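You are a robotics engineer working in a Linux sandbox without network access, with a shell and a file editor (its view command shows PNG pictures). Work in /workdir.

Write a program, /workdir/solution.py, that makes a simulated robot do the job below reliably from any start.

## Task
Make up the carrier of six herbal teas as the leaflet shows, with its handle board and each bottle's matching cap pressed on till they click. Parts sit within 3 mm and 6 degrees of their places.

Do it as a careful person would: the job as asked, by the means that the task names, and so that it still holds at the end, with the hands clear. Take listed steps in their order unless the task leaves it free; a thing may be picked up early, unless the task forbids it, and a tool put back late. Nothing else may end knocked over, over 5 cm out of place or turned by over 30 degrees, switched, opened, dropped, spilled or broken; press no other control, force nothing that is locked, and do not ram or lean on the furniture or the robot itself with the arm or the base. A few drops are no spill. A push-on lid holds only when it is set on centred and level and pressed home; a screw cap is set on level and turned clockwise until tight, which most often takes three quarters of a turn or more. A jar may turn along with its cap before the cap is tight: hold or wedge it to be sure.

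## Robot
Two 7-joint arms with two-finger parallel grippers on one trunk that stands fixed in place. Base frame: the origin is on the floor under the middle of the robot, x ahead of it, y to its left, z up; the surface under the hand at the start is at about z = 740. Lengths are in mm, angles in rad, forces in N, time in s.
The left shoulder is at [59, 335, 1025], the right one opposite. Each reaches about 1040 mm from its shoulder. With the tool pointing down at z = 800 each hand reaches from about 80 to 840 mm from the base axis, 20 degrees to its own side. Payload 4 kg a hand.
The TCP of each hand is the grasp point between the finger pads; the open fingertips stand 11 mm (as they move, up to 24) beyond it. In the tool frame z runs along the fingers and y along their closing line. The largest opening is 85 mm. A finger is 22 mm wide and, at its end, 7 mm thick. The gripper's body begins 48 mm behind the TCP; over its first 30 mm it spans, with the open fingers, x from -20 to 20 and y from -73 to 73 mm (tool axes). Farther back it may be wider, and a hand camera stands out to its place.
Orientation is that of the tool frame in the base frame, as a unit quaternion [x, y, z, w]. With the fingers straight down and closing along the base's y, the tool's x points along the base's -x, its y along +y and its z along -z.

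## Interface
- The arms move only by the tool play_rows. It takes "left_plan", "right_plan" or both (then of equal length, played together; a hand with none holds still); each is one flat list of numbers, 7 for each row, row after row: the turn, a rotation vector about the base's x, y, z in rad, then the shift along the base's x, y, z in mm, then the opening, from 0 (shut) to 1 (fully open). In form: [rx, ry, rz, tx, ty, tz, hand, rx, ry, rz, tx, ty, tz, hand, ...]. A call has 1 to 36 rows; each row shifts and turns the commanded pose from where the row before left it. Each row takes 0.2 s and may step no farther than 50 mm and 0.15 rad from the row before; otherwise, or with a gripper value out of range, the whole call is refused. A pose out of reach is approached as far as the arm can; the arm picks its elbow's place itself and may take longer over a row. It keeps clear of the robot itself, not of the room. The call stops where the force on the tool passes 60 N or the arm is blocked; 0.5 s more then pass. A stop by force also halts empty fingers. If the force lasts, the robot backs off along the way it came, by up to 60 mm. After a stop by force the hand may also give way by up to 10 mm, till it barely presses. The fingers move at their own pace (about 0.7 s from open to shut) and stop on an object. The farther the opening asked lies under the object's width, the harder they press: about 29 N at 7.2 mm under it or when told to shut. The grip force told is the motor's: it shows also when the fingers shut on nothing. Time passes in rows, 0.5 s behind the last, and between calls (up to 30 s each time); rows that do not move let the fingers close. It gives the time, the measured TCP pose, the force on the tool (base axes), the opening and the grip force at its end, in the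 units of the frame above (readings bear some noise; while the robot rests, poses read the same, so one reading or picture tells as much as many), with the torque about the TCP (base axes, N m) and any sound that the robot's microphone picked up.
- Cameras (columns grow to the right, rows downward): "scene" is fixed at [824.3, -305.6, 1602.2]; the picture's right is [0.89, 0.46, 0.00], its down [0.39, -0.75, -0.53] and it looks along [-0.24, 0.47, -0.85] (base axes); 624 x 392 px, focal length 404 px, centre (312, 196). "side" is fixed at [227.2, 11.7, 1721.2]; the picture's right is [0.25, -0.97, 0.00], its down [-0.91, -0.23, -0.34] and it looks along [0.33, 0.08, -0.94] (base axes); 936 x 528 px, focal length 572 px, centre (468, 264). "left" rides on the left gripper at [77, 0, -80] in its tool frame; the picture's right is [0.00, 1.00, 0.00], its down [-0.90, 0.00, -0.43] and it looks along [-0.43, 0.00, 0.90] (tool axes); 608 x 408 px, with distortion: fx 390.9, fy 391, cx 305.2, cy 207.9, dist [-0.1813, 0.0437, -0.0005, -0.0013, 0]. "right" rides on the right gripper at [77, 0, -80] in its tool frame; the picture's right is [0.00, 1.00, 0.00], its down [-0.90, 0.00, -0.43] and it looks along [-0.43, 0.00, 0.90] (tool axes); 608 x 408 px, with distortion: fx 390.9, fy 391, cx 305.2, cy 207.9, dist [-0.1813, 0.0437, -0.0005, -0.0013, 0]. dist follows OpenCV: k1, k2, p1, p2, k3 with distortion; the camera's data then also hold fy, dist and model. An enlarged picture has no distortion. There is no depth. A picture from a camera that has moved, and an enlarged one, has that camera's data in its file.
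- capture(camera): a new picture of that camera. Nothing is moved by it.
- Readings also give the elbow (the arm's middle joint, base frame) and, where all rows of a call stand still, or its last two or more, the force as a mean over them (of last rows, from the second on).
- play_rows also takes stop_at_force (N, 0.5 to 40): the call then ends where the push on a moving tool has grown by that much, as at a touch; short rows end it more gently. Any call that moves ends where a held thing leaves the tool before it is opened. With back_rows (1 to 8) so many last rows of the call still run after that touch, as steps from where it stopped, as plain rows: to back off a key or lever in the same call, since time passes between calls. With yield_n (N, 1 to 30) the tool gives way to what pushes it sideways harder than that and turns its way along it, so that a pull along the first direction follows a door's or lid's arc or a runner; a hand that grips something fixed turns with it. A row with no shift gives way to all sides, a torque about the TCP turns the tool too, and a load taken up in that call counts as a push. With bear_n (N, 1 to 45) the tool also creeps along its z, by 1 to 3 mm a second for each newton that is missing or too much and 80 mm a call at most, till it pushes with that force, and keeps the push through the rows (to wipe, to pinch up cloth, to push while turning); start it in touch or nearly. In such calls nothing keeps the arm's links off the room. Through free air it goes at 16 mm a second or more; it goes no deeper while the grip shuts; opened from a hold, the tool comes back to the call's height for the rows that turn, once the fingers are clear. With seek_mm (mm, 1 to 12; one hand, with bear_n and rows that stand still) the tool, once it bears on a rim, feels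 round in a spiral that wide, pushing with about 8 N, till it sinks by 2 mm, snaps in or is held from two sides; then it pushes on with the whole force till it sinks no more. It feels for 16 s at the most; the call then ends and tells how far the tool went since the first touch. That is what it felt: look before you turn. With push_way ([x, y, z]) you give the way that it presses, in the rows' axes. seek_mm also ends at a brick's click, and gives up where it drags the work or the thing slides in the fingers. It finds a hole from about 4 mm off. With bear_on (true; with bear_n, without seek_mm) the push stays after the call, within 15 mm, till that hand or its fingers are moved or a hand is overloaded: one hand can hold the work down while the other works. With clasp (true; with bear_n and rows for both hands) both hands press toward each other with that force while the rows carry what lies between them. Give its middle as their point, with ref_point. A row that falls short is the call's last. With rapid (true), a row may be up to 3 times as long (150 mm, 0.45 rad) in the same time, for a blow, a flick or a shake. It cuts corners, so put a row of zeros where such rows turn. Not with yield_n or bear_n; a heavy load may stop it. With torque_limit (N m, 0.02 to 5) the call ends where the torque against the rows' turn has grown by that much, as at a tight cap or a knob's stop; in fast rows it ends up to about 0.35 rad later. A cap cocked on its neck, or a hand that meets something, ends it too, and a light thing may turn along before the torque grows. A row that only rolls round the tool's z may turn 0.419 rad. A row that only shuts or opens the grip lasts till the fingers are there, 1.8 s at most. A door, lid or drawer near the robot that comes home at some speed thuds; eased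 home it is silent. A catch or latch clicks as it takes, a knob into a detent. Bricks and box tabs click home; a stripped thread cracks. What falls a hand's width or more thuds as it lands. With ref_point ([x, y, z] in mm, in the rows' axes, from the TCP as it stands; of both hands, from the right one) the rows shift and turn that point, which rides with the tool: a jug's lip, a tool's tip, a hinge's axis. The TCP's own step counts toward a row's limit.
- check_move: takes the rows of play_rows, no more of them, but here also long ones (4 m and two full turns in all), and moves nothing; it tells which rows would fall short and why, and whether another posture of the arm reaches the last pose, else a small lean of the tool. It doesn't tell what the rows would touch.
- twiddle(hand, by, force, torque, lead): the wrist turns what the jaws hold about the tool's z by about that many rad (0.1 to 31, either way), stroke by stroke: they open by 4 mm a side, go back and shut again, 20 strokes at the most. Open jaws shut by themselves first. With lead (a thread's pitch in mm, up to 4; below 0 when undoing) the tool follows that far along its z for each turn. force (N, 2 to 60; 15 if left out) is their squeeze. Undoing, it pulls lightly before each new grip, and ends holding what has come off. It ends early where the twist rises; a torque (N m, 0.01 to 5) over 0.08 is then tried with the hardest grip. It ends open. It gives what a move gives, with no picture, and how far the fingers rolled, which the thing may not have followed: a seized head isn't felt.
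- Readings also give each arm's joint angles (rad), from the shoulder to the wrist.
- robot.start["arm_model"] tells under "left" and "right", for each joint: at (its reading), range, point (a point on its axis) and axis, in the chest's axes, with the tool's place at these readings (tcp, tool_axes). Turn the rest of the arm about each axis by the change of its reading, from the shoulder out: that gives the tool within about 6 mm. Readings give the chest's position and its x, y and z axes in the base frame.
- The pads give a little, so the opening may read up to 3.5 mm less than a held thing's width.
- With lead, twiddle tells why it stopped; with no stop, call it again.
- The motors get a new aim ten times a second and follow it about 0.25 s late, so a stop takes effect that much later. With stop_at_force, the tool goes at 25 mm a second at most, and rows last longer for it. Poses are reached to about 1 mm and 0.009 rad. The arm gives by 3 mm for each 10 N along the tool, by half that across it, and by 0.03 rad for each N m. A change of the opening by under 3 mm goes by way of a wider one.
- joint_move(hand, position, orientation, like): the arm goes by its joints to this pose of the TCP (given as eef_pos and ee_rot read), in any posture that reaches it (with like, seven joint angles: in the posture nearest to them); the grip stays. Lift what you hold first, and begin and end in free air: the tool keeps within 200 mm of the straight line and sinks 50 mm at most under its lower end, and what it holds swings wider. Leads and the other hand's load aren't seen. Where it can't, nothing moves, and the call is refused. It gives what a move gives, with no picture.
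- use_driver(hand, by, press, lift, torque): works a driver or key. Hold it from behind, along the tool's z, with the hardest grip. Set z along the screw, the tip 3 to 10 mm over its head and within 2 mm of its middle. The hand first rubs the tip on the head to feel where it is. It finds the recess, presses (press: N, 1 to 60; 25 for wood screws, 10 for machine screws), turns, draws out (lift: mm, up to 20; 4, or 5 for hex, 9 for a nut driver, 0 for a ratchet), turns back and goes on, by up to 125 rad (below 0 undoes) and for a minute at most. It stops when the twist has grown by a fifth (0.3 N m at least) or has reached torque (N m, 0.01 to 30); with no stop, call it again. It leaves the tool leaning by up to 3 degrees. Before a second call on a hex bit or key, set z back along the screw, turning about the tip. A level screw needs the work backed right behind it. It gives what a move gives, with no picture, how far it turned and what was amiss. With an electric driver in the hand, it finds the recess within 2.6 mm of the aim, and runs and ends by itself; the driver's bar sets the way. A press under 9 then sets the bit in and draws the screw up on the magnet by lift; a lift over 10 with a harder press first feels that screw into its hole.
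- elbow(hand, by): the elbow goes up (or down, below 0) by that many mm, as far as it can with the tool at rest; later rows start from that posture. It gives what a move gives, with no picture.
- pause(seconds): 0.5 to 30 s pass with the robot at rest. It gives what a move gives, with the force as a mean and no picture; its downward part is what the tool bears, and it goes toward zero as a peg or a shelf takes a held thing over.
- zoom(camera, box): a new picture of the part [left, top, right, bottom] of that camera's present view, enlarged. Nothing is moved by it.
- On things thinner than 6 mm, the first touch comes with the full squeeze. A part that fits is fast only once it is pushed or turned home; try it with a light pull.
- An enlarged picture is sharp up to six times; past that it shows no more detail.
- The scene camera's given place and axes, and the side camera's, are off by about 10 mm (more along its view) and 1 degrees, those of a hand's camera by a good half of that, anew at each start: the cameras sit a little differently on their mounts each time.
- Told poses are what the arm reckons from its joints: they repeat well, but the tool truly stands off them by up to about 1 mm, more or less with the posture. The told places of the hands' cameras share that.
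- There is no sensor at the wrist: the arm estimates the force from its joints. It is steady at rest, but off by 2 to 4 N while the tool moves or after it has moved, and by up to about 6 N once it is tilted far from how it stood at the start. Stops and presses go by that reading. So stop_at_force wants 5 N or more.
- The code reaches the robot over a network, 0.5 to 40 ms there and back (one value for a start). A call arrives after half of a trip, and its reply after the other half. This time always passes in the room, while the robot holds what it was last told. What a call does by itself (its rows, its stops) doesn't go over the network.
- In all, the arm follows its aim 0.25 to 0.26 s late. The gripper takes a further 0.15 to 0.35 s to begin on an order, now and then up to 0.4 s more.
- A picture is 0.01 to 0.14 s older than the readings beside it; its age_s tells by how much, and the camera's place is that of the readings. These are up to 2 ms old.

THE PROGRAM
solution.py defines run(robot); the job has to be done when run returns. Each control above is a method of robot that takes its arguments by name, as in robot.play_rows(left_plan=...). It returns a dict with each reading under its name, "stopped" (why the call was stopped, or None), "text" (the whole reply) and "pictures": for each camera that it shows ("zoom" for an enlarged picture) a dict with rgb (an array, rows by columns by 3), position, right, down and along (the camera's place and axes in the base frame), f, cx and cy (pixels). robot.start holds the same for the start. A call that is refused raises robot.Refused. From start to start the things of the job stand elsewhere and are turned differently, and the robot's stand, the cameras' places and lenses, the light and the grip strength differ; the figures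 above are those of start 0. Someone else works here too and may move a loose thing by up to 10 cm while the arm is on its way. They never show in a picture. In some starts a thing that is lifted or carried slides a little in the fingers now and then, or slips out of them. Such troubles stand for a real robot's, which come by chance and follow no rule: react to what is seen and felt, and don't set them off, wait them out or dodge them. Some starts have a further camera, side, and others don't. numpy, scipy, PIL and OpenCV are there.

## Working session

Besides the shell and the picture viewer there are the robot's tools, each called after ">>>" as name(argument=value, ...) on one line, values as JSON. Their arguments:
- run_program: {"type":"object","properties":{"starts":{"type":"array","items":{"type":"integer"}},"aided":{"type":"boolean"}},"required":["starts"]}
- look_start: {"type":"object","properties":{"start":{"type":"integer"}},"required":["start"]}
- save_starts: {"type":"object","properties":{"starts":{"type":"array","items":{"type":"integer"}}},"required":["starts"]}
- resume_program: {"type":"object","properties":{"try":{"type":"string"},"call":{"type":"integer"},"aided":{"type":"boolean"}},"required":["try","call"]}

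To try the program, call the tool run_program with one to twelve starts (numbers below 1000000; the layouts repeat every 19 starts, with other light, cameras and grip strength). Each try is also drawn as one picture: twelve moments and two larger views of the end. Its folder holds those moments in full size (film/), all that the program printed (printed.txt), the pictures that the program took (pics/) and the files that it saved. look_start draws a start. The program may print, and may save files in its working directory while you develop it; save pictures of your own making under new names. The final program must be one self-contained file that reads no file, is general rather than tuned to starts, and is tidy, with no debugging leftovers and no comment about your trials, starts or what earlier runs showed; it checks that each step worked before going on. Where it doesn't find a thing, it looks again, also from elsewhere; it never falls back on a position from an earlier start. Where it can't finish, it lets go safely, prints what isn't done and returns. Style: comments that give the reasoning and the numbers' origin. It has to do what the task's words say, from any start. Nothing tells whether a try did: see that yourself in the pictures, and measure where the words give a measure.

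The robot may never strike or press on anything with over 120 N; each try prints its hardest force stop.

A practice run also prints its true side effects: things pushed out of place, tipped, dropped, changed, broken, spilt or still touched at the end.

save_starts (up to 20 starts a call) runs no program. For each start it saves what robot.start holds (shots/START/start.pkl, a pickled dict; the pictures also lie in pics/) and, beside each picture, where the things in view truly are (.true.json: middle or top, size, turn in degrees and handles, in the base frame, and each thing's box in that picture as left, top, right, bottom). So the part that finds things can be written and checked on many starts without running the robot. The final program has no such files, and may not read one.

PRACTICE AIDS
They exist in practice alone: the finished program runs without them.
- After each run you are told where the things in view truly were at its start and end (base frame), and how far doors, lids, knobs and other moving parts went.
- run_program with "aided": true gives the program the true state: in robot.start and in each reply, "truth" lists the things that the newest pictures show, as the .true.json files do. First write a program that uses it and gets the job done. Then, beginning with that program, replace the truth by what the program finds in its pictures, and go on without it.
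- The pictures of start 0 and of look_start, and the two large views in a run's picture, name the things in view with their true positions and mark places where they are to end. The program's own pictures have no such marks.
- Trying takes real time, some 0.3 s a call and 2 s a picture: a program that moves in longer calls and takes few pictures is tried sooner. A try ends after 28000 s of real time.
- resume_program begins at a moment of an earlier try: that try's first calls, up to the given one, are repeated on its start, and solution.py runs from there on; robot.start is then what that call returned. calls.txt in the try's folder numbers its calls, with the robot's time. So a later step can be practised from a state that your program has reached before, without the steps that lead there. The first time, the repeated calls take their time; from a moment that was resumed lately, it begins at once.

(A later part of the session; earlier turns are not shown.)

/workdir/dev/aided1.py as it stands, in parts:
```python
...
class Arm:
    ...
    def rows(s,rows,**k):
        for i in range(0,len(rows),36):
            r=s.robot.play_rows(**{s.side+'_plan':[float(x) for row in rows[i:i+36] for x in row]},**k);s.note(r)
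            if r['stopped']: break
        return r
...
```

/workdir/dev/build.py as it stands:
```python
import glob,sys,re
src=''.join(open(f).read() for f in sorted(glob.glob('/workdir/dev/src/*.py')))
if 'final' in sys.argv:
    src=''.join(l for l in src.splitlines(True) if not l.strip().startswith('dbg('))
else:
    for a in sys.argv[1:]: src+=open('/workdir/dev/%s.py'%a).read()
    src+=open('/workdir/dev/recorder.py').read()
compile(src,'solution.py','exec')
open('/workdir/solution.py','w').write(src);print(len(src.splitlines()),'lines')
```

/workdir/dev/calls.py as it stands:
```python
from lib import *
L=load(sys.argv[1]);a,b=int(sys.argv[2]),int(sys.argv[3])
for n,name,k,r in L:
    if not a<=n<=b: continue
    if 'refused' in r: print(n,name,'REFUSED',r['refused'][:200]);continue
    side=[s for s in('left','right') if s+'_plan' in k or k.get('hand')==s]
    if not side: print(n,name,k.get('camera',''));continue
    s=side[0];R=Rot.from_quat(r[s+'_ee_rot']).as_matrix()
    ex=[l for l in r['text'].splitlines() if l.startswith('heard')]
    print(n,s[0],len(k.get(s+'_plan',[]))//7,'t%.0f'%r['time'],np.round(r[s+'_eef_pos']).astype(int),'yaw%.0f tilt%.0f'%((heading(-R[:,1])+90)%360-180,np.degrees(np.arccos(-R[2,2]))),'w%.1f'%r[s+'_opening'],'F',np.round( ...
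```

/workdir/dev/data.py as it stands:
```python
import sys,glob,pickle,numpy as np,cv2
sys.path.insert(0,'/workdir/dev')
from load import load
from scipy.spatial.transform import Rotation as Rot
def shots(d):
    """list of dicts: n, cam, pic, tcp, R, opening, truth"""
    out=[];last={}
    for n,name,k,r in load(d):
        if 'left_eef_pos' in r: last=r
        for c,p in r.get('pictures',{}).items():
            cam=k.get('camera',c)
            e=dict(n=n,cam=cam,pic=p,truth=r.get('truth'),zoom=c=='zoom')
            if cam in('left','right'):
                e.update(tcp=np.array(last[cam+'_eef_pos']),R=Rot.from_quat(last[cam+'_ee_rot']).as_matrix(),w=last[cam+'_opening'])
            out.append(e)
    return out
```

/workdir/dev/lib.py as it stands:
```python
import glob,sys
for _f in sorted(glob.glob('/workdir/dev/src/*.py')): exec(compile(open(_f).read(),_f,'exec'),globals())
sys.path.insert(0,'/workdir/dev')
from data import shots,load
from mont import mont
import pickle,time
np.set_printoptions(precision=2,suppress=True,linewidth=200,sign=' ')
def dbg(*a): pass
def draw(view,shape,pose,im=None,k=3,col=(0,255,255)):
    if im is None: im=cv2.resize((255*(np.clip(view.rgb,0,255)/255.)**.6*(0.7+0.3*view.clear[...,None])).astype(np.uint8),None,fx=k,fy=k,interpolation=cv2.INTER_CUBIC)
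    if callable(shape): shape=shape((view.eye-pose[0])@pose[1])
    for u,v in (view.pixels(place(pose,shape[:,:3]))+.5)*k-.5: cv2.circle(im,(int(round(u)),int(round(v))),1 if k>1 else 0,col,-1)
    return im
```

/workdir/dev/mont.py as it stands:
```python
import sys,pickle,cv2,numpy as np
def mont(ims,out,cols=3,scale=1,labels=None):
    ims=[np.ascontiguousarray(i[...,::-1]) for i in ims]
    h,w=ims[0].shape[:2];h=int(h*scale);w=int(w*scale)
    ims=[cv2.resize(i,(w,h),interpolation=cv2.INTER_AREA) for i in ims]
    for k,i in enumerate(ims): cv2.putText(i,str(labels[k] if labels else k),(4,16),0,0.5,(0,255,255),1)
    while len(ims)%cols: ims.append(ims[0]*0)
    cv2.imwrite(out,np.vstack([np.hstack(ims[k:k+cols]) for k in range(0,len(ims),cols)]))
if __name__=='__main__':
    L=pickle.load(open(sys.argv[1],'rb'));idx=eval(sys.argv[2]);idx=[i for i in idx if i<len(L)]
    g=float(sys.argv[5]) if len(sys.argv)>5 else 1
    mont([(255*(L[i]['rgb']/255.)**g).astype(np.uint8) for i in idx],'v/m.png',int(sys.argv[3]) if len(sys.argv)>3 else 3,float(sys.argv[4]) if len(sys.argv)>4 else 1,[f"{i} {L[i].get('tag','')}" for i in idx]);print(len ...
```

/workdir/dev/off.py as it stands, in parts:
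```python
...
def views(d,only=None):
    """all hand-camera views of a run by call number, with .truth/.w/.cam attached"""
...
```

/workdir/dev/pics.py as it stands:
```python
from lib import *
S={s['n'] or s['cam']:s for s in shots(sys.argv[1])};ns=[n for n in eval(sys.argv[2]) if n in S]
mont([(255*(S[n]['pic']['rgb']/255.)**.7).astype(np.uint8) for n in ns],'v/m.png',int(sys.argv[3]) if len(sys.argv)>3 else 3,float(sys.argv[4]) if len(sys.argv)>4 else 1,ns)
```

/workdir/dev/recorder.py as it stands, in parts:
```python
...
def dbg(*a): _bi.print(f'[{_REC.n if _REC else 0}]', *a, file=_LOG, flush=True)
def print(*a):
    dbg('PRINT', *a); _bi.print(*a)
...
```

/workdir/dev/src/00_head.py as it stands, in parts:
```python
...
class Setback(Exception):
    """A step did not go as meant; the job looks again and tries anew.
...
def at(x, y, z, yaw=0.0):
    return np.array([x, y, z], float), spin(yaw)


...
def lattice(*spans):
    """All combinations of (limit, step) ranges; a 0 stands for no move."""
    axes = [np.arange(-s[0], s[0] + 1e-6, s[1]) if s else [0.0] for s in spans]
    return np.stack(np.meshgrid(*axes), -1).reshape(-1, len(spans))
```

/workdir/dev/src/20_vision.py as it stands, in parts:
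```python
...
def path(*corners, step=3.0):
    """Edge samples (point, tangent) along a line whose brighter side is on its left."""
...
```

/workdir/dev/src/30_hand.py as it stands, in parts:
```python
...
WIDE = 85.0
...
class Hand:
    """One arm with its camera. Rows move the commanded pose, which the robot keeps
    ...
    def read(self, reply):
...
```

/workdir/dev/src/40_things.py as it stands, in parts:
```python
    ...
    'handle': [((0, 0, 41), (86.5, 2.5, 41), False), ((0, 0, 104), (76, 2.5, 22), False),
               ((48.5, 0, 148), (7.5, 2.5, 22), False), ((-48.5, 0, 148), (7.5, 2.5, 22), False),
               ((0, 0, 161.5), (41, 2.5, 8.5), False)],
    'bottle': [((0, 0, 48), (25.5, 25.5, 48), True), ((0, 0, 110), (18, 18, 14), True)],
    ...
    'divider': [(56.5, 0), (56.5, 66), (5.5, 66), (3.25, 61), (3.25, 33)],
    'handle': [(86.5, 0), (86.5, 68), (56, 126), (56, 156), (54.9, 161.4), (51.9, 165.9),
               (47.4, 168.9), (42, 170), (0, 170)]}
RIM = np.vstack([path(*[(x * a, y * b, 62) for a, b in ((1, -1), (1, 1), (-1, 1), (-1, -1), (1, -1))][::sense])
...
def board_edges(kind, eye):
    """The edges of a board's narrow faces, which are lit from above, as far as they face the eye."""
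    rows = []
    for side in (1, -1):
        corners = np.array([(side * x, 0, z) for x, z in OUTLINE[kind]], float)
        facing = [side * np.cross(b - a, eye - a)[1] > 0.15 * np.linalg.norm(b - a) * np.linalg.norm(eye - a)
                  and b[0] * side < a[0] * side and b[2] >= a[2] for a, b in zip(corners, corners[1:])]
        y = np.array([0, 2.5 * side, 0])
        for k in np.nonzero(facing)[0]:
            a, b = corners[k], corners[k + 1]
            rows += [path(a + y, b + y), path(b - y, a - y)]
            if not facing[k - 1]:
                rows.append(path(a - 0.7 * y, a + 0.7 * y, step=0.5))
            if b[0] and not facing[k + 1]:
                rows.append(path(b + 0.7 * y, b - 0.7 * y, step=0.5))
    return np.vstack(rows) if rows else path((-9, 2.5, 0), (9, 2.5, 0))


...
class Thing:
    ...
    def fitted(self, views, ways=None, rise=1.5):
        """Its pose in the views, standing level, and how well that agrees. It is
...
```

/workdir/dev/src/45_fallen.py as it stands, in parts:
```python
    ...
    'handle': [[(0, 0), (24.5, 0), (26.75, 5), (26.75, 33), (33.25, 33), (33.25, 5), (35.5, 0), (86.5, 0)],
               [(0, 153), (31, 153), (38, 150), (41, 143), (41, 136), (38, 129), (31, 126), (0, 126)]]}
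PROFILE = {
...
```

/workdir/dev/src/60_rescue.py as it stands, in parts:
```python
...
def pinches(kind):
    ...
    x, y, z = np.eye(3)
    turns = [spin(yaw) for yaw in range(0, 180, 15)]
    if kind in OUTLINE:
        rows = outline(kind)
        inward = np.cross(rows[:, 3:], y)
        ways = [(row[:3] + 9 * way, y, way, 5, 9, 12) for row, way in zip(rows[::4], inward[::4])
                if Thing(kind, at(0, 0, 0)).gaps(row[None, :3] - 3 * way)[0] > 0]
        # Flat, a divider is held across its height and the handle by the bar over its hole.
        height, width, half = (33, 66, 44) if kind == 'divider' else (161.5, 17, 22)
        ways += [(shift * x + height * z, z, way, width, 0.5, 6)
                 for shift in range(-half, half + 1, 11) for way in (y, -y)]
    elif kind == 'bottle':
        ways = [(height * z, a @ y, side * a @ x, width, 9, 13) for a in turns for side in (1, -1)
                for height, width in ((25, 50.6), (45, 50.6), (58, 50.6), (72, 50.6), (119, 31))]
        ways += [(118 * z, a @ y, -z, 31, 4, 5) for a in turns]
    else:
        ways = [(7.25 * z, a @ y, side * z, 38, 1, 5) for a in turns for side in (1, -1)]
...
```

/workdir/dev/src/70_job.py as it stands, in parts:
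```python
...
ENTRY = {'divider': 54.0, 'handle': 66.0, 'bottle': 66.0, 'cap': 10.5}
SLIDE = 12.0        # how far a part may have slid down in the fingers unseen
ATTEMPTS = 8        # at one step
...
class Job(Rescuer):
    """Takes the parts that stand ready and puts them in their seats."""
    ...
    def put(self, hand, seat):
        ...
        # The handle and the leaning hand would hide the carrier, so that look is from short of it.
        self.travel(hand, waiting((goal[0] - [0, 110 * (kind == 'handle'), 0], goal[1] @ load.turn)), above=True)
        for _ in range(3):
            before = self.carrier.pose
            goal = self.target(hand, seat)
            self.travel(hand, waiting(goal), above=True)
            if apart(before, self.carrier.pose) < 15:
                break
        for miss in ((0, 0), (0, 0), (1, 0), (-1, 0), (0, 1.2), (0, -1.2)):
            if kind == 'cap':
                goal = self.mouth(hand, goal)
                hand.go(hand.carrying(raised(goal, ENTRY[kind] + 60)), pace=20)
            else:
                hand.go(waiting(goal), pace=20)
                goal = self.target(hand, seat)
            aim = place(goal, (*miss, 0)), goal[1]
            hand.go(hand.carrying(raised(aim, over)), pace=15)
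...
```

View /workdir/v/m.png

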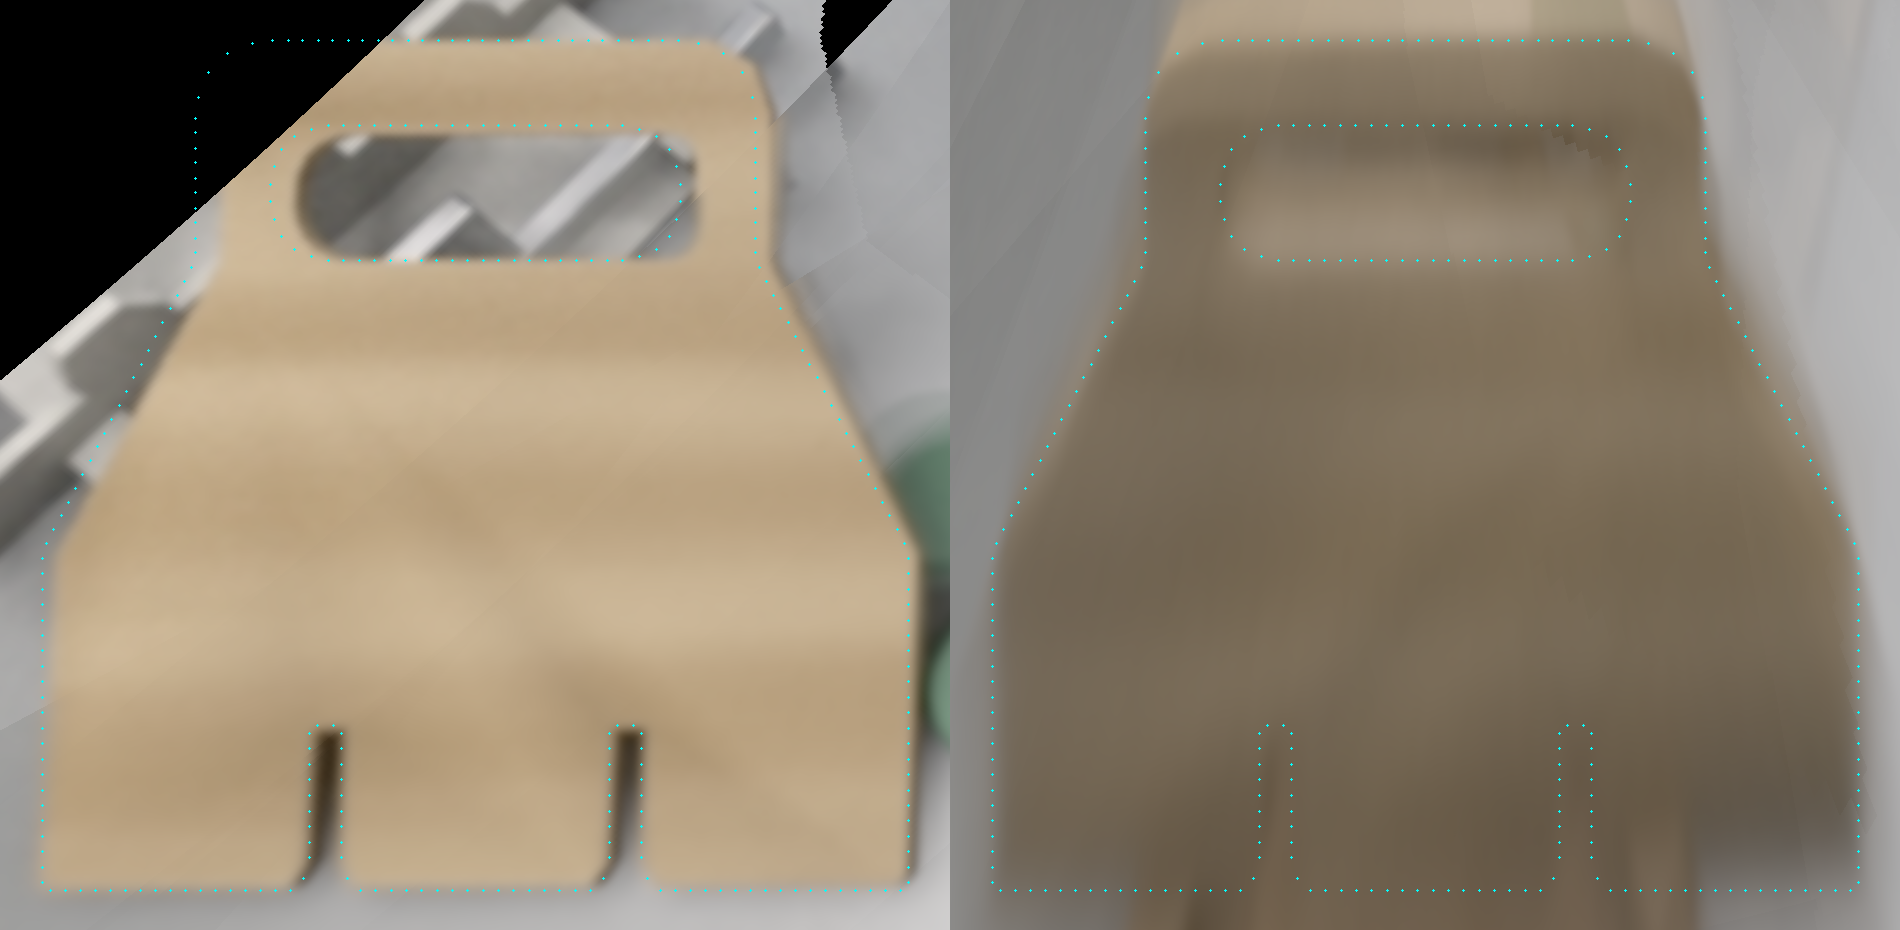

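```bash
cd /workdir && cat > dev/ed.py <<'EOF'
H='/workdir/dev/src/30_hand.py';B='/workdir/dev/src/50_bench.py';R='/workdir/dev/src/60_rescue.py';J='/workdir/dev/src/70_job.py';T='/workdir/dev/src/40_things.py';F='/workdir/dev/src/45_fallen.py';V='/workdir/dev/src/20_vision.py';P='/workdir/dev/src/00_head.py'
def sub(f,a,b):
    s=open(f).read(); assert s.count(a)==1,(f,s.count(a),a); open(f,'w').write(s.replace(a,b))
def between(f,a,b,new):
    s=open(f).read();i=s.index(a);j=s.index(b,i) if b else len(s);open(f,'w').write(s[:i]+new+s[j:])
EOF
cd dev && python - <<'EOF'
from ed import *
sub(T,"""               ((48.5, 0, 148), (7.5, 2.5, 22), False), ((-48.5, 0, 148), (7.5, 2.5, 22), False),
               ((0, 0, 161.5), (41, 2.5, 8.5), False)],""","""               ((47.5, 0, 148), (7.5, 2.5, 22), False), ((-47.5, 0, 148), (7.5, 2.5, 22), False),
               ((0, 0, 160.5), (40, 2.5, 9.5), False)],""")
sub(T,"""    'handle': [(86.5, 0), (86.5, 68), (56, 126), (56, 156), (54.9, 161.4), (51.9, 165.9),
               (47.4, 168.9), (42, 170), (0, 170)]}""","""    'handle': [(86.5, 0), (86.5, 68), (55, 126), (55, 155), (53, 162.5), (47.5, 168), (40, 170), (0, 170)]}""")
sub(T,"""    return np.vstack(rows) if rows else path((-9, 2.5, 0), (9, 2.5, 0))
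""","""    rows = np.vstack(rows or [path((-9, 2.5, 0), (9, 2.5, 0))])
    # The handle's head hides some of its shoulders.
    past = rows[:, 0] + (eye[0] - rows[:, 0]) * (160 - rows[:, 2]) / max(1.0, eye[2] - 100)
    return rows[(kind != 'handle') | (np.abs(rows[:, 2] - 97) > 30) | (np.abs(past) > 55)]
""")
sub(F,"[(0, 153), (31, 153), (38, 150), (41, 143), (41, 136), (38, 129), (31, 126), (0, 126)]","[(0, 151), (27.5, 151), (36.3, 147.3), (40, 138.5), (36.3, 129.7), (27.5, 126), (0, 126)]")
sub(R,"(161.5, 17, 22)","(160.5, 19, 22)")
EOF
cat > t_h3.py <<'EOF'
from off import *
import re
for d in sorted(glob.glob('../runs/010_*')+glob.glob('../runs/012_*')):
    ns=[int(x) for x in re.findall(r'\[(\d+)\] (?:spot|settle) handle',open(d+'/log.txt').read())][:3]
    if not ns: continue
    V,_=views(d,ns);t=Thing('handle',at(750,-114.5,745));o=[]
    for n,ways,rise in zip(ns,(lattice((9,1),(9,1),0,0,0,(.06,.02)),lattice((1.5,.75),(6,.75),0,0,0,0),lattice((1.5,.75),(8,.75),0,0,0,0)),(1.5,.7,.7)):
        t.pose,a=t.fitted([V[n]],ways,rise);o.append('%s %.2f'%(t.pose[0]-(749,-115,744),a))
    print(d[-8:],*o)
EOF
python t_h3.py
```

```text
0_start1 [-0.95  0.97  0.86] 0.92 [-0.71  0.92  0.78] 0.79 [-0.5   1.12  0.72] 0.89
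_start11 [-0.36 -0.22  1.2 ] 0.82 [-1.2   0.3   1.08] 0.82 [-1.15 -0.07  0.96] 1.00
0_start2 [-0.46 -0.17  0.27] 1.00 [-0.63 -0.29  0.09] 0.84 [-0.7   0.61 -0.17] 1.00
_start23 [ 4.36  0.64  0.33] 1.00 [ 4.16  0.64  0.07] 0.94 [ 4.63  0.18 -0.2 ] 1.00
_start27 [-0.38 -0.71  0.12] 1.00 [-0.57 -1.18 -0.08] 0.89 [-0.8  -0.99  0.06] 1.00
0_start3 [ 0.25  1.15  1.65] 0.99 [ 0.08  1.24  1.53] 0.91 [ 0.09  1.07  1.4 ] 1.00
0_start5 [-0.18  0.83  0.63] 0.87 [-0.33  0.9   0.59] 0.76 [-0.29  0.46  0.55] 0.97
0_start6 [-0.21 -0.12  0.38] 0.92 [ 0.49 -0.01  0.2 ] 0.83 [-0.26  0.51 -0.03] 1.00
0_start7 [-1.05  0.94  0.82] 1.00 [-0.5   0.69  0.67] 0.95 [-0.39  1.44  0.45] 0.94
0_start8 [ 0.05 -0.08  1.61] 0.97 [-1.01 -0.    1.6 ] 0.68 [-0.53 -0.27  1.66] 0.87
0_start9 [-0.09  0.66  0.29] 0.91 [-0.4   1.03  0.25] 0.80 [-0.96  0.45  0.01] 1.00
2_start0 [ 0.38  0.45  0.11] 1.00 [ 0.15  0.38 -0.07] 0.83 [ 0.41  0.84 -0.33] 1.00
2_start2 [-0.28  0.04  0.09] 1.00 [-0.3  -0.19 -0.09] 0.93 [-0.49  0.33 -0.36] 1.00
```

```bash
cd /workdir/dev && python - <<'EOF'
from ed import *
sub(J,"        for miss in ((0, 0), (0, 0), (1, 0), (-1, 0), (0, 1.2), (0, -1.2)):","        for miss in MISSES:")
sub(J,"SLIDE = 12.0 ","""# Where a part is tried if it catches: a board has only 1 mm of play along its length.
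MISSES = (0, 0), (-1.3, 0), (1.3, 0), (0, 0), (-2.6, 0), (2.6, 0), (0, 1.5), (0, -1.5)
SLIDE = 12.0 """)
EOF
cat > drop.py <<'EOF'


# ---- development only: lets some things fall on their way
_play, _take, _init = Hand.play, Job.take, Job.__init__
_D = {'armed': None, 'todo': set(), 'rng': None}


def _init2(self, robot):
    _init(self, robot)
    _D['rng'] = rng = np.random.default_rng(int(abs(robot.start['pictures']['scene']['position'][0]) * 1000))
    _D['todo'] = {int(rng.choice(c)) for c in _CHOICES}
    dbg('TODO', _D['todo'])


def _take2(self, hand, kind, colour, goal):
    _take(self, hand, kind, colour, goal)
    n = 2 if kind == 'handle' else len(self.placed)
    if n in _D['todo']:
        _D['todo'].discard(n)
        _D['armed'] = hand, int(_D['rng'].integers(3, {'divider': 16, 'handle': 34}.get(kind, 24)))


def _play2(self, steps, **options):
    if not (_D['armed'] and _D['armed'][0] is self and self.load):
        return _play(self, steps, **options)
    k = _D['armed'][1]
    if options:
        _D['armed'] = None
    elif k >= len(steps) - 1 or k > 28:
        _D['armed'] = self, max(1, k - len(steps))
    if not _D['armed'] or _D['armed'][1] != k or k >= len(steps) - 1:
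        return _play(self, steps, **options)
    _D['armed'] = None
    steps = steps[:k + 3] + [(np.zeros(3), np.zeros(3))] * 4
    w = (self.width + 4) / WIDE
    plan = [float(v) for i, (t, s) in enumerate(steps) for v in (*t, *s, w if k - 2 <= i < len(steps) - 2 else 0)]
    self.read(self.robot.play_rows(**{self.side + '_plan': plan}))
    dbg('DROP', self.load, k, len(steps), self.pose[0])
    self.aim, self.moves, load, self.load = self.pose, 1, self.load, None
    raise Setback(f'the {load} has slipped out', self.pose[0])


Hand.play, Job.take, Job.__init__ = _play2, _take2, _init2
_CHOICES = [(0, 1, 2), range(3, 9), range(9, 15)]
EOF
cd .. && python dev/build.py drop
```

```text
1810 lines
```

>>> run_program(starts=[38,39,41,42], aided=true)

```text
start 38: the program ran to its end; ended at 851 s after 546 calls; force stops 0; side effects: none; picture: runs/013_start38/film.png
truly, at the start (base frame, mm): wooden bottle carrier middle [632.0, 126.0, 771.0], turned -95.0 degrees; short divider middle [749.0, -35.0, 777.0], turned 0.0 degrees; short divider middle [749.0, -75.0, 777.0], turned 0.0 degrees; yellow tea bottle middle [445.0, 190.0, 802.0], turned -4.0 degrees; yellow tea bottle middle [739.0, 405.0, 802.0], turned 34.0 degrees; red tea bottle middle [720.0, 289.0, 802.0], turned 9.0 degrees; red tea bottle middle [521.0, 288.0, 802.0], turned 50.0 degrees; green tea bottle middle [630.0, 303.0, 802.0], turned -11.0 degrees; green tea bottle middle [506.0, 373.0, 802.0], turned 14.0 degrees; handle board middle [749.0, -115.0, 829.0], turned 0.0 degrees; yellow bottle cap middle [575.0, -34.0, 747.0], turned 62.0 degrees; yellow bottle cap middle [444.0, -34.0, 747.0], turned 71.0 degrees; red bottle cap middle [503.0, -118.0, 747.0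], turned 108.0 degrees; red bottle cap middle [514.0, -30.0, 747.0], turned 90.0 degrees; green bottle cap middle [626.0, -198.0, 747.0], turned 119.0 degrees; green bottle cap middle [599.0, -121.0, 747.0], turned 93.0 degrees
truly, at the end (base frame, mm): wooden bottle carrier middle [632.0, 126.0, 771.0], turned -95.0 degrees; short divider middle [634.0, 156.0, 781.0], turned -5.0 degrees; short divider middle [629.0, 96.0, 781.0], turned -5.0 degrees; yellow tea bottle middle [666.0, 182.0, 810.0], turned -1.0 degrees; yellow tea bottle middle [607.0, 188.0, 810.0], turned 104.0 degrees; red tea bottle middle [662.0, 124.0, 810.0], turned 4.0 degrees; red tea bottle middle [602.0, 129.0, 810.0], turned 45.0 degrees; green tea bottle middle [597.0, 68.0, 810.0], turned -16.0 degrees; green tea bottle middle [656.0, 63.0, 810.0], turned 8.0 degrees; handle board middle [632.0, 126.0, 833.0], turned 85.0 degrees; yellow bottle cap middle [607.0, 188.0, 868.0], turned -11.0 degrees; yellow bottle cap middle [666.0, 182.0, 868.0], turned 75.0 degrees; red bottle cap middle [662.0, 124.0, 868.0], turned 103.0 degrees; red bottle cap middle [602.0, 129.0, 868.0], turned 93.0 degrees; green bottle cap middle [597.0, 68.0, 868.0], turned 122.0 degrees; green bottle cap middle [656.0, 63.0, 868.0], turned 86.0 degrees
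Setback: the divider has slipped out
Setback: the yellow bottle has slipped out
Setback: the yellow bottle is not where it was
Setback: the yellow cap has slipped out
Done

start 39: the program crashed; ended at 734 s after 473 calls; force stops 0; side effects: none; picture: runs/013_start39/film.png
truly, at the start (base frame, mm): wooden bottle carrier middle [700.0, 107.0, 771.0], turned -82.0 degrees; short divider middle [749.0, -35.0, 777.0], turned 0.0 degrees; short divider middle [749.0, -75.0, 777.0], turned 0.0 degrees; yellow tea bottle middle [548.0, 185.0, 802.0], turned -64.0 degrees; yellow tea bottle middle [721.0, 387.0, 802.0], turned 47.0 degrees; red tea bottle middle [752.0, 296.0, 802.0], turned 30.0 degrees; red tea bottle middle [617.0, 420.0, 802.0], turned 1.0 degrees; green tea bottle middle [665.0, 280.0, 802.0], turned 4.0 degrees; green tea bottle middle [461.0, 270.0, 802.0], turned -7.0 degrees; handle board middle [749.0, -115.0, 829.0], turned 0.0 degrees; yellow bottle cap middle [577.0, 47.0, 747.0], turned 78.0 degrees; yellow bottle cap middle [503.0, -189.0, 747.0], turned 97.0 degrees; red bottle cap middle [526.0, -113.0, 747.0], turned 79.0 degrees; red bottle cap middle [404.0, 81.0, 747.0], turned 116.0 degrees; green bottle cap middle [666.0, -164.0, 747.0], turned 61.0 degrees; green bottle cap middle [492.0, -13.0, 747.0], turned 80.0 degrees
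truly, at the end (base frame, mm): wooden bottle carrier middle [700.0, 107.0, 771.0], turned -83.0 degrees; short divider middle [696.0, 136.0, 781.0], turned 8.0 degrees; short divider middle [704.0, 77.0, 781.0], turned 8.0 degrees; yellow tea bottle middle [663.0, 162.0, 810.0], turned -105.0 degrees; yellow tea bottle middle [722.0, 170.0, 810.0], turned 62.0 degrees; red tea bottle middle [730.0, 112.0, 810.0], turned 37.0 degrees; red tea bottle middle [671.0, 103.0, 810.0], turned -28.0 degrees; green tea bottle middle [678.0, 44.0, 810.0], turned 11.0 degrees; green tea bottle middle [739.0, 52.0, 810.0], turned -8.0 degrees; handle board middle [700.0, 107.0, 833.0], turned 98.0 degrees; yellow bottle cap middle [663.0, 162.0, 868.0], turned 73.0 degrees; yellow bottle cap middle [722.0, 170.0, 868.0], turned 105.0 degrees; red bottle cap middle [730.0, 112.0, 868.0], turned 87.0 degrees; red bottle cap middle [671.0, 103.0, 868.0], turned 131.0 degrees; green bottle cap middle [534.0, -27.0, 747.0], turned 17.0 degrees; green bottle cap middle [739.0, 52.0, 868.0], turned 81.0 degrees
Setback: the yellow bottle has slipped out
Setback: the green cap has slipped out
Traceback (most recent call last):
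  File "solution.py", line 1808, in run
    try: _run(_REC)
         ~~~~^^^^^^
  File "solution.py", line 1734, in run
    Job(robot).work()
    ~~~~~~~~~~~~~~~^^
  File "solution.py", line 1715, in work
    self.recover(near)
    ~~~~~~~~~~~~^^^^^^
  File "solution.py", line 1687, in recover
    self.rescue(thing, cloud)
    ~~~~~~~~~~~^^^^^^^^^^^^^^
  File "solution.py", line 1351, in rescue
    for _, hand, pinch in self.pick_ways(thing, cloud)[:12]:
                          ~~~~~~~~~~~~~~^^^^^^^^^^^^^^
  File "solution.py", line 1191, in pick_ways
    tree, alone, ways = cKDTree(cloud), Thing(thing.kind, at(0, 0, 0)), []
                                        ~~~~~^^^^^^^^^^^^^^^^^^^^^^^^^
  File "solution.py", line 611, in __init__
    self.mix = TINT[colour] if kind == 'cap' else BLUE if kind == 'bottle' else WOOD
               ~~~~^^^^^^^^
KeyError: None

start 41: the program ran to its end; ended at 637 s after 423 calls; force stops 0; side effects: none; picture: runs/013_start41/film.png
truly, at the start (base frame, mm): wooden bottle carrier middle [671.0, 121.0, 771.0], turned -102.0 degrees; short divider middle [749.0, -35.0, 777.0], turned 0.0 degrees; short divider middle [749.0, -75.0, 777.0], turned 0.0 degrees; yellow tea bottle middle [460.0, 211.0, 802.0], turned -3.0 degrees; yellow tea bottle middle [804.0, 372.0, 802.0], turned 43.0 degrees; red tea bottle middle [710.0, 313.0, 802.0], turned 27.0 degrees; red tea bottle middle [609.0, 375.0, 802.0], turned -5.0 degrees; green tea bottle middle [535.0, 173.0, 802.0], turned 19.0 degrees; green tea bottle middle [538.0, 290.0, 802.0], turned 15.0 degrees; handle board middle [749.0, -115.0, 829.0], turned 0.0 degrees; yellow bottle cap middle [467.0, 59.0, 747.0], turned 115.0 degrees; yellow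 bottle cap middle [436.0, -117.0, 747.0], turned 91.0 degrees; red bottle cap middle [410.0, -50.0, 747.0], turned 52.0 degrees; red bottle cap middle [546.0, -23.0, 747.0], turned 91.0 degrees; green bottle cap middle [514.0, -181.0, 747.0], turned 124.0 degrees; green bottle cap middle [588.0, -136.0, 747.0], turned 92.0 degrees
truly, at the end (base frame, mm): wooden bottle carrier middle [671.0, 121.0, 771.0], turned -102.0 degrees; short divider middle [677.0, 150.0, 781.0], turned -11.0 degrees; short divider middle [665.0, 91.0, 781.0], turned -12.0 degrees; yellow tea bottle middle [713.0, 173.0, 810.0], turned -7.0 degrees; yellow tea bottle middle [654.0, 185.0, 810.0], turned 32.0 degrees; red tea bottle middle [701.0, 115.0, 810.0], turned 15.0 degrees; red tea bottle middle [641.0, 127.0, 810.0], turned -16.0 degrees; green tea bottle middle [689.0, 56.0, 810.0], turned 8.0 degrees; green tea bottle middle [630.0, 68.0, 810.0], turned -105.0 degrees; handle board middle [671.0, 121.0, 833.0], turned 78.0 degrees; yellow bottle cap middle [713.0, 173.0, 868.0], turned 111.0 degrees; yellow bottle cap middle [654.0, 185.0, 868.0], turned 113.0 degrees; red bottle cap middle [641.0, 127.0, 868.0], turned 48.0 degrees; red bottle cap middle [701.0, 115.0, 868.0], turned 79.0 degrees; green bottle cap middle [689.0, 56.0, 868.0], turned 112.0 degrees; green bottle cap middle [630.0, 68.0, 868.0], turned 88.0 degrees
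Setback: the green bottle has slipped out
Setback: the yellow cap has slipped out
Done

start 42: the program ran to its end; ended at 729 s after 494 calls; force stops 0; side effects: none; picture: runs/013_start42/film.png
truly, at the start (base frame, mm): wooden bottle carrier middle [631.0, 124.0, 771.0], turned -82.0 degrees; short divider middle [749.0, -35.0, 777.0], turned 0.0 degrees; short divider middle [749.0, -75.0, 777.0], turned 0.0 degrees; yellow tea bottle middle [470.0, 279.0, 802.0], turned -62.0 degrees; yellow tea bottle middle [727.0, 390.0, 802.0], turned 59.0 degrees; red tea bottle middle [703.0, 290.0, 802.0], turned 46.0 degrees; red tea bottle middle [642.0, 430.0, 802.0], turned 17.0 degrees; green tea bottle middle [571.0, 304.0, 802.0], turned 1.0 degrees; green tea bottle middle [450.0, 366.0, 802.0], turned -38.0 degrees; handle board middle [753.0, -115.0, 829.0], turned 0.0 degrees; yellow bottle cap middle [476.0, 48.0, 747.0], turned 77.0 degrees; yellow bottle cap middle [457.0, -190.0, 747.0], turned 105.0 degrees; red bottle cap middle [505.0, -89.0, 747.0], turned 97.0 degrees; red bottle cap middle [574.0, -27.0, 747.0], turned 73.0 degrees; green bottle cap middle [598.0, -167.0, 747.0], turned 81.0 degrees; green bottle cap middle [624.0, -105.0, 747.0], turned 79.0 degrees
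truly, at the end (base frame, mm): wooden bottle carrier middle [631.0, 124.0, 771.0], turned -82.0 degrees; short divider middle [627.0, 153.0, 781.0], turned 8.0 degrees; short divider middle [636.0, 94.0, 781.0], turned 8.0 degrees; yellow tea bottle middle [653.0, 187.0, 810.0], turned -46.0 degrees; yellow tea bottle middle [593.0, 178.0, 810.0], turned 66.0 degrees; red tea bottle middle [662.0, 128.0, 810.0], turned 54.0 degrees; red tea bottle middle [603.0, 119.0, 810.0], turned -12.0 degrees; green tea bottle middle [669.0, 68.0, 810.0], turned 9.0 degrees; green tea bottle middle [610.0, 60.0, 810.0], turned 160.0 degrees; handle board middle [631.0, 124.0, 833.0], turned 98.0 degrees; yellow bottle cap middle [593.0, 178.0, 868.0], turned 77.0 degrees; yellow bottle cap middle [653.0, 187.0, 868.0], turned 113.0 degrees; red bottle cap middle [662.0, 128.0, 868.0], turned 105.0 degrees; red bottle cap middle [603.0, 119.0, 868.0], turned 110.0 degrees; green bottle cap middle [610.0, 60.0, 868.0], turned 96.0 degrees; green bottle cap middle [669.0, 68.0, 868.0], turned 55.0 degrees
Setback: the handle has slipped out
Setback: the green bottle has slipped out
Setback: the red cap has been moved
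Setback: the red cap has slipped out
Done
```

```bash
cd /workdir && cat > dev/res.py <<'EOF'
import sys,re
for d in sys.argv[1:]:
    print('==',d)
    for l in open(d+'/log.txt'):
        w=l.split()
        if len(w)<2 or not l.startswith('['): continue
        k=w[1]
        if k=='survey': l=w[0]+' missing '+l.split('missing')[1]
        if k.isupper() or k in('seek','close_on','felt','review','set_down','stood','pressed') or k=='survey' and '[]' not in l or 'SLIDE' in l or k=='lowered' and not -3.5<float(w[2])<4 or k in('spot','settle','mouth','placed','carrier','final') and float(w[-1])<0.6:
            print(' ',re.sub(r'\[ ','[',re.sub(r'\s+',' ',re.sub(r'(\.\d)\d(?=[ \]].*\])',r'\1',l))).split(' stopped in')[0][:130])
EOF
python dev/res.py runs/013_start*
```

```text
== runs/013_start38
  [0] TODO {0, 10, 4} 
  [30] DROP divider 3 10 [736.0 -22.9 901.48] 
  [30] PRINT Setback: the divider has slipped out 
  [49] missing [('divider', None)] 
  [62] missing [('divider', None)] 
  [73] seek divider [736.0 -22.9] 0.5 [627.9 71.2 803.32] 
  [84] FOUND divider 0.7 [757.7 -33.8 784.89] tilt 10 
  [84] RESCUE right [13. 0. 57.] 5 tilt 15 
  [87] close_on divider [2.1 -0.3 -0.35] 0.43 
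  [89] felt False -3.2 
  [92] set_down divider [500. -220. 740.] 155.0 
  [94] review divider 0.8 0.8 [0.6 -0.1 0.8] [-0.0 1.2 -0.02] 
  [96] stood 0.3 
  [194] DROP yellow bottle 8 15 [713.3 368.9 1069.5 ] 
  [194] PRINT Setback: the yellow bottle has slipped out 
  [212] missing [('bottle', 'yellow')] 
  [224] missing [('bottle', 'yellow')] 
  [235] seek bottle [713.3 368.9] 0.6 [763.6 317.3 765.77] 
  [246] FOUND yellow bottle 0.6 [763.6 317.3 765.83] tilt 90 
  [246] RESCUE left [0. 0. 119.] 31 tilt 15 handover 
  [249] close_on yellow bottle [0.2 -0.2 1.25] 0.62 
  [251] felt False -4.7 
  [257] review yellow bottle 0.4 0.5 [-2.7 0.1 0.5] [0. -0.8 -0.01] 
  [260] close_on yellow bottle [0.8 -0.1 -0.95] 0.31 
  [262] felt False -3.2 
  [268] set_down yellow bottle [460. 40. 740.] 100.0 
  [271] review yellow bottle 0.2 0.2 [-1.4 -0.0 -0.1] [-0. 1.8 0. ] 
  [273] stood 4.3 
  [280] spot yellow bottle [460.0 38.9 740.1] [0.0 -1.0 0.13] 0.09 
  [280] PRINT Setback: the yellow bottle is not where it was 
  [426] DROP yellow cap 5 12 [571.5 -36.8 946.39] 
  [426] PRINT Setback: the yellow cap has slipped out 
  [546] PRINT Done 
== runs/013_start39
  [0] TODO {0, 4, 14} 
  [116] DROP yellow bottle 10 17 [637.2 164.1 1069.28] 
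  [116] PRINT Setback: the yellow bottle has slipped out 
  [135] missing [('bottle', 'yellow')] 
  [147] missing [('bottle', 'yellow')] 
  [158] seek bottle [637.2 164.1] 0.3 [486.1 60.6 763.9 ] 
  [169] seek bottle (730, -70) 0.00 
  [180] seek bottle (650, 120) 0.6 [482.0 59.4 765.49] 
  [191] FOUND yellow bottle 0.6 [482.1 58.9 765.35] tilt 89 
  [191] RESCUE right [0. 0. 72.] 50.6 tilt 45 
  [195] close_on yellow bottle [-0.1 -0.9 -0.76] 0.65 
  [197] felt False -3.6 
  [200] set_down yellow bottle [560. 80. 740.] 140.0 
  [203] review yellow bottle 0.7 0.6 [0.9 0.3 1.7] [0.0 1.0 0.07] 
  [205] stood 1.8 
  [282] carrier [702.1 106.6 739.8] 7.6 [0.7 -0.3 0.16] 0.51 
  [285] load green bottle 0.9 moved 2.8 [0.7 -0.0 -3.2] [0. -0.8 0. ] SLIDE 
  [420] DROP green cap 1 7 [672.5 42.2 958.07] 
  [420] PRINT Setback: the green cap has slipped out 
  [438] missing [('cap', 'green')] 
  [451] missing [('cap', 'green')] 
  [462] seek cap [672.5 42.2 ] 0.5 [535.4 -26.6 747.18] 
  [473] FOUND green cap 0.6 [534.8 -26.6 746.16] tilt 4 
== runs/013_start41
  [0] TODO {1, 10, 7} 
  [176] DROP green bottle 1 8 [699.7 54.4 1000.31] 
  [176] PRINT Setback: the green bottle has slipped out 
  [194] missing [('bottle', 'green')] 
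  [206] missing [('bottle', 'green')] 
  [217] seek bottle [699.7 54.4] 0.6 [693.4 56.7 862.46] 
  [217] FOUND green bottle 0.6 [693.4 56.7 862.46] tilt 17 
  [217] RESCUE left [0. 0. 118.] 31 tilt 17 
  [221] close_on green bottle [0.0 0.2 0.7 ] 0.75 
  [223] felt False -1.1 
  [226] set_down green bottle [640. -40. 740.] 0.0 
  [228] review green bottle 0.7 0.6 [-0.5 0.0 -0.3] [-0.0 -1.0 -0. ] 
  [230] stood 3.6 
  [303] DROP yellow cap 18 25 [611.4 180.6 962.36] 
  [303] PRINT Setback: the yellow cap has slipped out 
  [423] PRINT Done 
== runs/013_start42
  [0] TODO {2, 12, 7} 
  [75] DROP handle 1 8 [626.4 -200.3 1001.73] 
  [75] PRINT Setback: the handle has slipped out 
  [207] DROP green bottle 9 16 [491.9 307.8 1069.56] 
  [207] PRINT Setback: the green bottle has slipped out 
  [225] missing [('bottle', 'green')] 
  [237] missing [('bottle', 'green')] 
  [248] seek bottle [491.9 307.8] 0.6 [537.2 361.1 766.11] 
  [248] FOUND green bottle 0.6 [537.2 361.1 766.11] tilt 90 
  [248] RESCUE left [0. 0. 45.] 50.6 tilt 2 handover 
  [251] close_on green bottle [0.3 -0.5 -0.45] 0.60 
  [253] felt False -4.3 
  [259] review green bottle 0.7 0.7 [0.5 -0.0 -2.1] [-0. -0.0 0. ] 
  [262] close_on green bottle [0.2 -0.0 -2.34] 0.42 
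  [264] felt False -0.8 
  [270] set_down green bottle [460. -40. 740.] 180.0 
  [272] review green bottle 0.5 0.6 [-3.3 0. 3.0] [0.1 0.3 0. ] 
  [274] stood -1.5 
  [380] settle red cap [-0.4 3.0 0. ] 0.04 
  [380] PRINT Setback: the red cap has been moved 
  [407] DROP red cap 14 21 [572.6 87.4 962.07] 
  [407] PRINT Setback: the red cap has slipped out 
  [494] PRINT Done 
```

```bash
cd /workdir/dev && python - <<'EOF'
from lib import *
def tr(d,name,a,b):
    seen=None
    for s in shots(d):
        if a<=s['n']<=b and s['truth']:
            o=[(np.round(t['centre']).astype(int).tolist(),t['yaw'],t.get('tilt')) for t in s['truth'] if name in t['name'] and not (abs(t['centre'][2]-868)<1 or abs(t['centre'][2]-810)<1)]
            if o and o!=seen: print(s['n'],s['cam'],o);seen=o
tr('../runs/013_start38','yellow tea',246,300);print()
tr('../runs/013_start39','green bottle cap',420,473);print()
tr('../runs/013_start42','handle',70,100)
EOF
python pics.py ../runs/013_start38 "[249,257,260,271,280]" 3 0.8; cp ../v/m.png ../v/m1.png; python calls.py ../runs/013_start38 250 279 | cut -c1-150
```

```text
246 left [([764, 318, 765], -126.0, 90)]
257 left [([453, -37, 995], 84.0, 16)]
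260 right [([453, -37, 971], 84.0, 16)]
271 right [([468, 22, 994], 108.0, 22)]
280 left [([480, 2, 802], 109.0, 0)]

428 left [([534, -27, 747], 17.0, 180)]

73 left [([633, -199, 857], 0.0, 0)]
83 left [([634, -198, 825], 0.0, 0)]
250 l 2 t396 [ 802  273  814] yaw-38 tilt15 w41.3 F [-1  2  0] elb [  446   255  1174] q  
251 l 21 t401 [ 808  280  776] yaw-38 tilt15 w41.3 F [ 0  2  0] elb [  456   259  1149] q  
252 l 1 t402 [ 808  280  777] yaw-38 tilt15 w41.3 F [ 0  2  2] elb [  455   259  1150] q  
253 l 2 t403 [ 808  280  778] yaw-37 tilt15 w32.4 F [ 0  1  0] elb [  455   259  1150] q  
254 l 9 t406 [ 809  280  803] yaw-37 tilt15 w31.9 F [ 0  0 -4] elb [  452   260  1161] q  
255 l 26 t412 [ 471  -32 1057] yaw-90 tilt68 w31.2 F [-1  2 -2] elb [  311   419  1351] q  
256 l 0 t413 [ 471  -32 1057] yaw-90 tilt68 w31.2 F [-2  2 -3] elb [  290   349  1377] q  
257 capture left
258 l 3 t415 [ 472  -32 1033] yaw-90 tilt68 w31.2 F [-1  3 -1] elb [  305   351  1367] q  
259 r 30 t421 [456 -71 988] yaw-90 tilt68 w60.7 F [ 0 -1  1] elb [ 318 -277 1353] q  
260 capture right
261 r 2 t422 [455 -61 985] yaw-90 tilt68 w60.7 F [ 0 -3  0] elb [ 318 -272 1352] q  
262 r 21 t427 [450 -26 970] yaw-90 tilt68 w60.7 F [-1 -3 -1] elb [ 320 -255 1347] q  
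263 r 1 t428 [451 -28 972] yaw-90 tilt68 w60.7 F [ 0 -2 -2] elb [ 320 -256 1347] q  
264 r 2 t430 [452 -29 971] yaw-90 tilt68 w49.9 F [ 2 -2 -1] elb [ 322 -257 1346] q  
265 l 2 t431 [ 472  -32 1033] yaw-90 tilt68 w34.1 F [-2  2  2] elb [  305   351  1366] q  
266 l 2 t432 [ 472  -32 1033] yaw-90 tilt68 w44.9 F [-2  2  0] elb [  305   351  1366] q  
267 l 11 t435 [  485    70  1074] yaw-90 tilt68 w44.9 F [-2  1  1] elb [  275   391  1381] q  
268 l 14 t438 [  481   321  1031] yaw0 tilt5 w44.9 F [ 1  2  0] elb [  153   327  1435] q  
269 r 11 t441 [ 465   29  990] yaw-65 tilt44 w49.9 F [ 0 -2 -2] elb [ 278 -198 1359] q  
270 r 0 t442 [ 465   29  990] yaw-65 tilt44 w49.9 F [ 0 -1 -2] elb [ 286 -226 1364] q  
271 capture right
272 r 11 t445 [ 465   29  826] yaw-65 tilt44 w49.9 F [ 2 -1 -3] elb [ 361 -207 1291] q  
273 r 21 t449 [ 464   30  802] yaw-65 tilt44 w49.9 F [ 2 -2 -1] elb [ 371 -200 1276] q  stopped in row 16 (right hand): the force on the tool changed 
274 r 1 t450 [ 464   30  802] yaw-65 tilt44 w49.9 F [ 2 -1 -1] elb [ 371 -200 1276] q  
275 r 2 t451 [ 464   30  802] yaw-65 tilt44 w54.0 F [ 2 -2 -1] elb [ 371 -200 1276] q  
276 r 2 t453 [ 465   30  802] yaw-65 tilt44 w70.8 F [ 2 -2 -1] elb [ 371 -200 1276] q  
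277 r 7 t455 [ 472   14  841] yaw-65 tilt44 w70.8 F [ 0 -2 -1] elb [ 358 -213 1298] q  
278 r 18 t459 [ 478 -381 1031] yaw0 tilt15 w70.8 F [ 0 -1 -1] elb [ 111 -328 1442] q  
279 l 8 t462 [ 458   39  956] yaw0 tilt6 w52.1 F [-1  2  1] elb [  212   224  1403] q  
```

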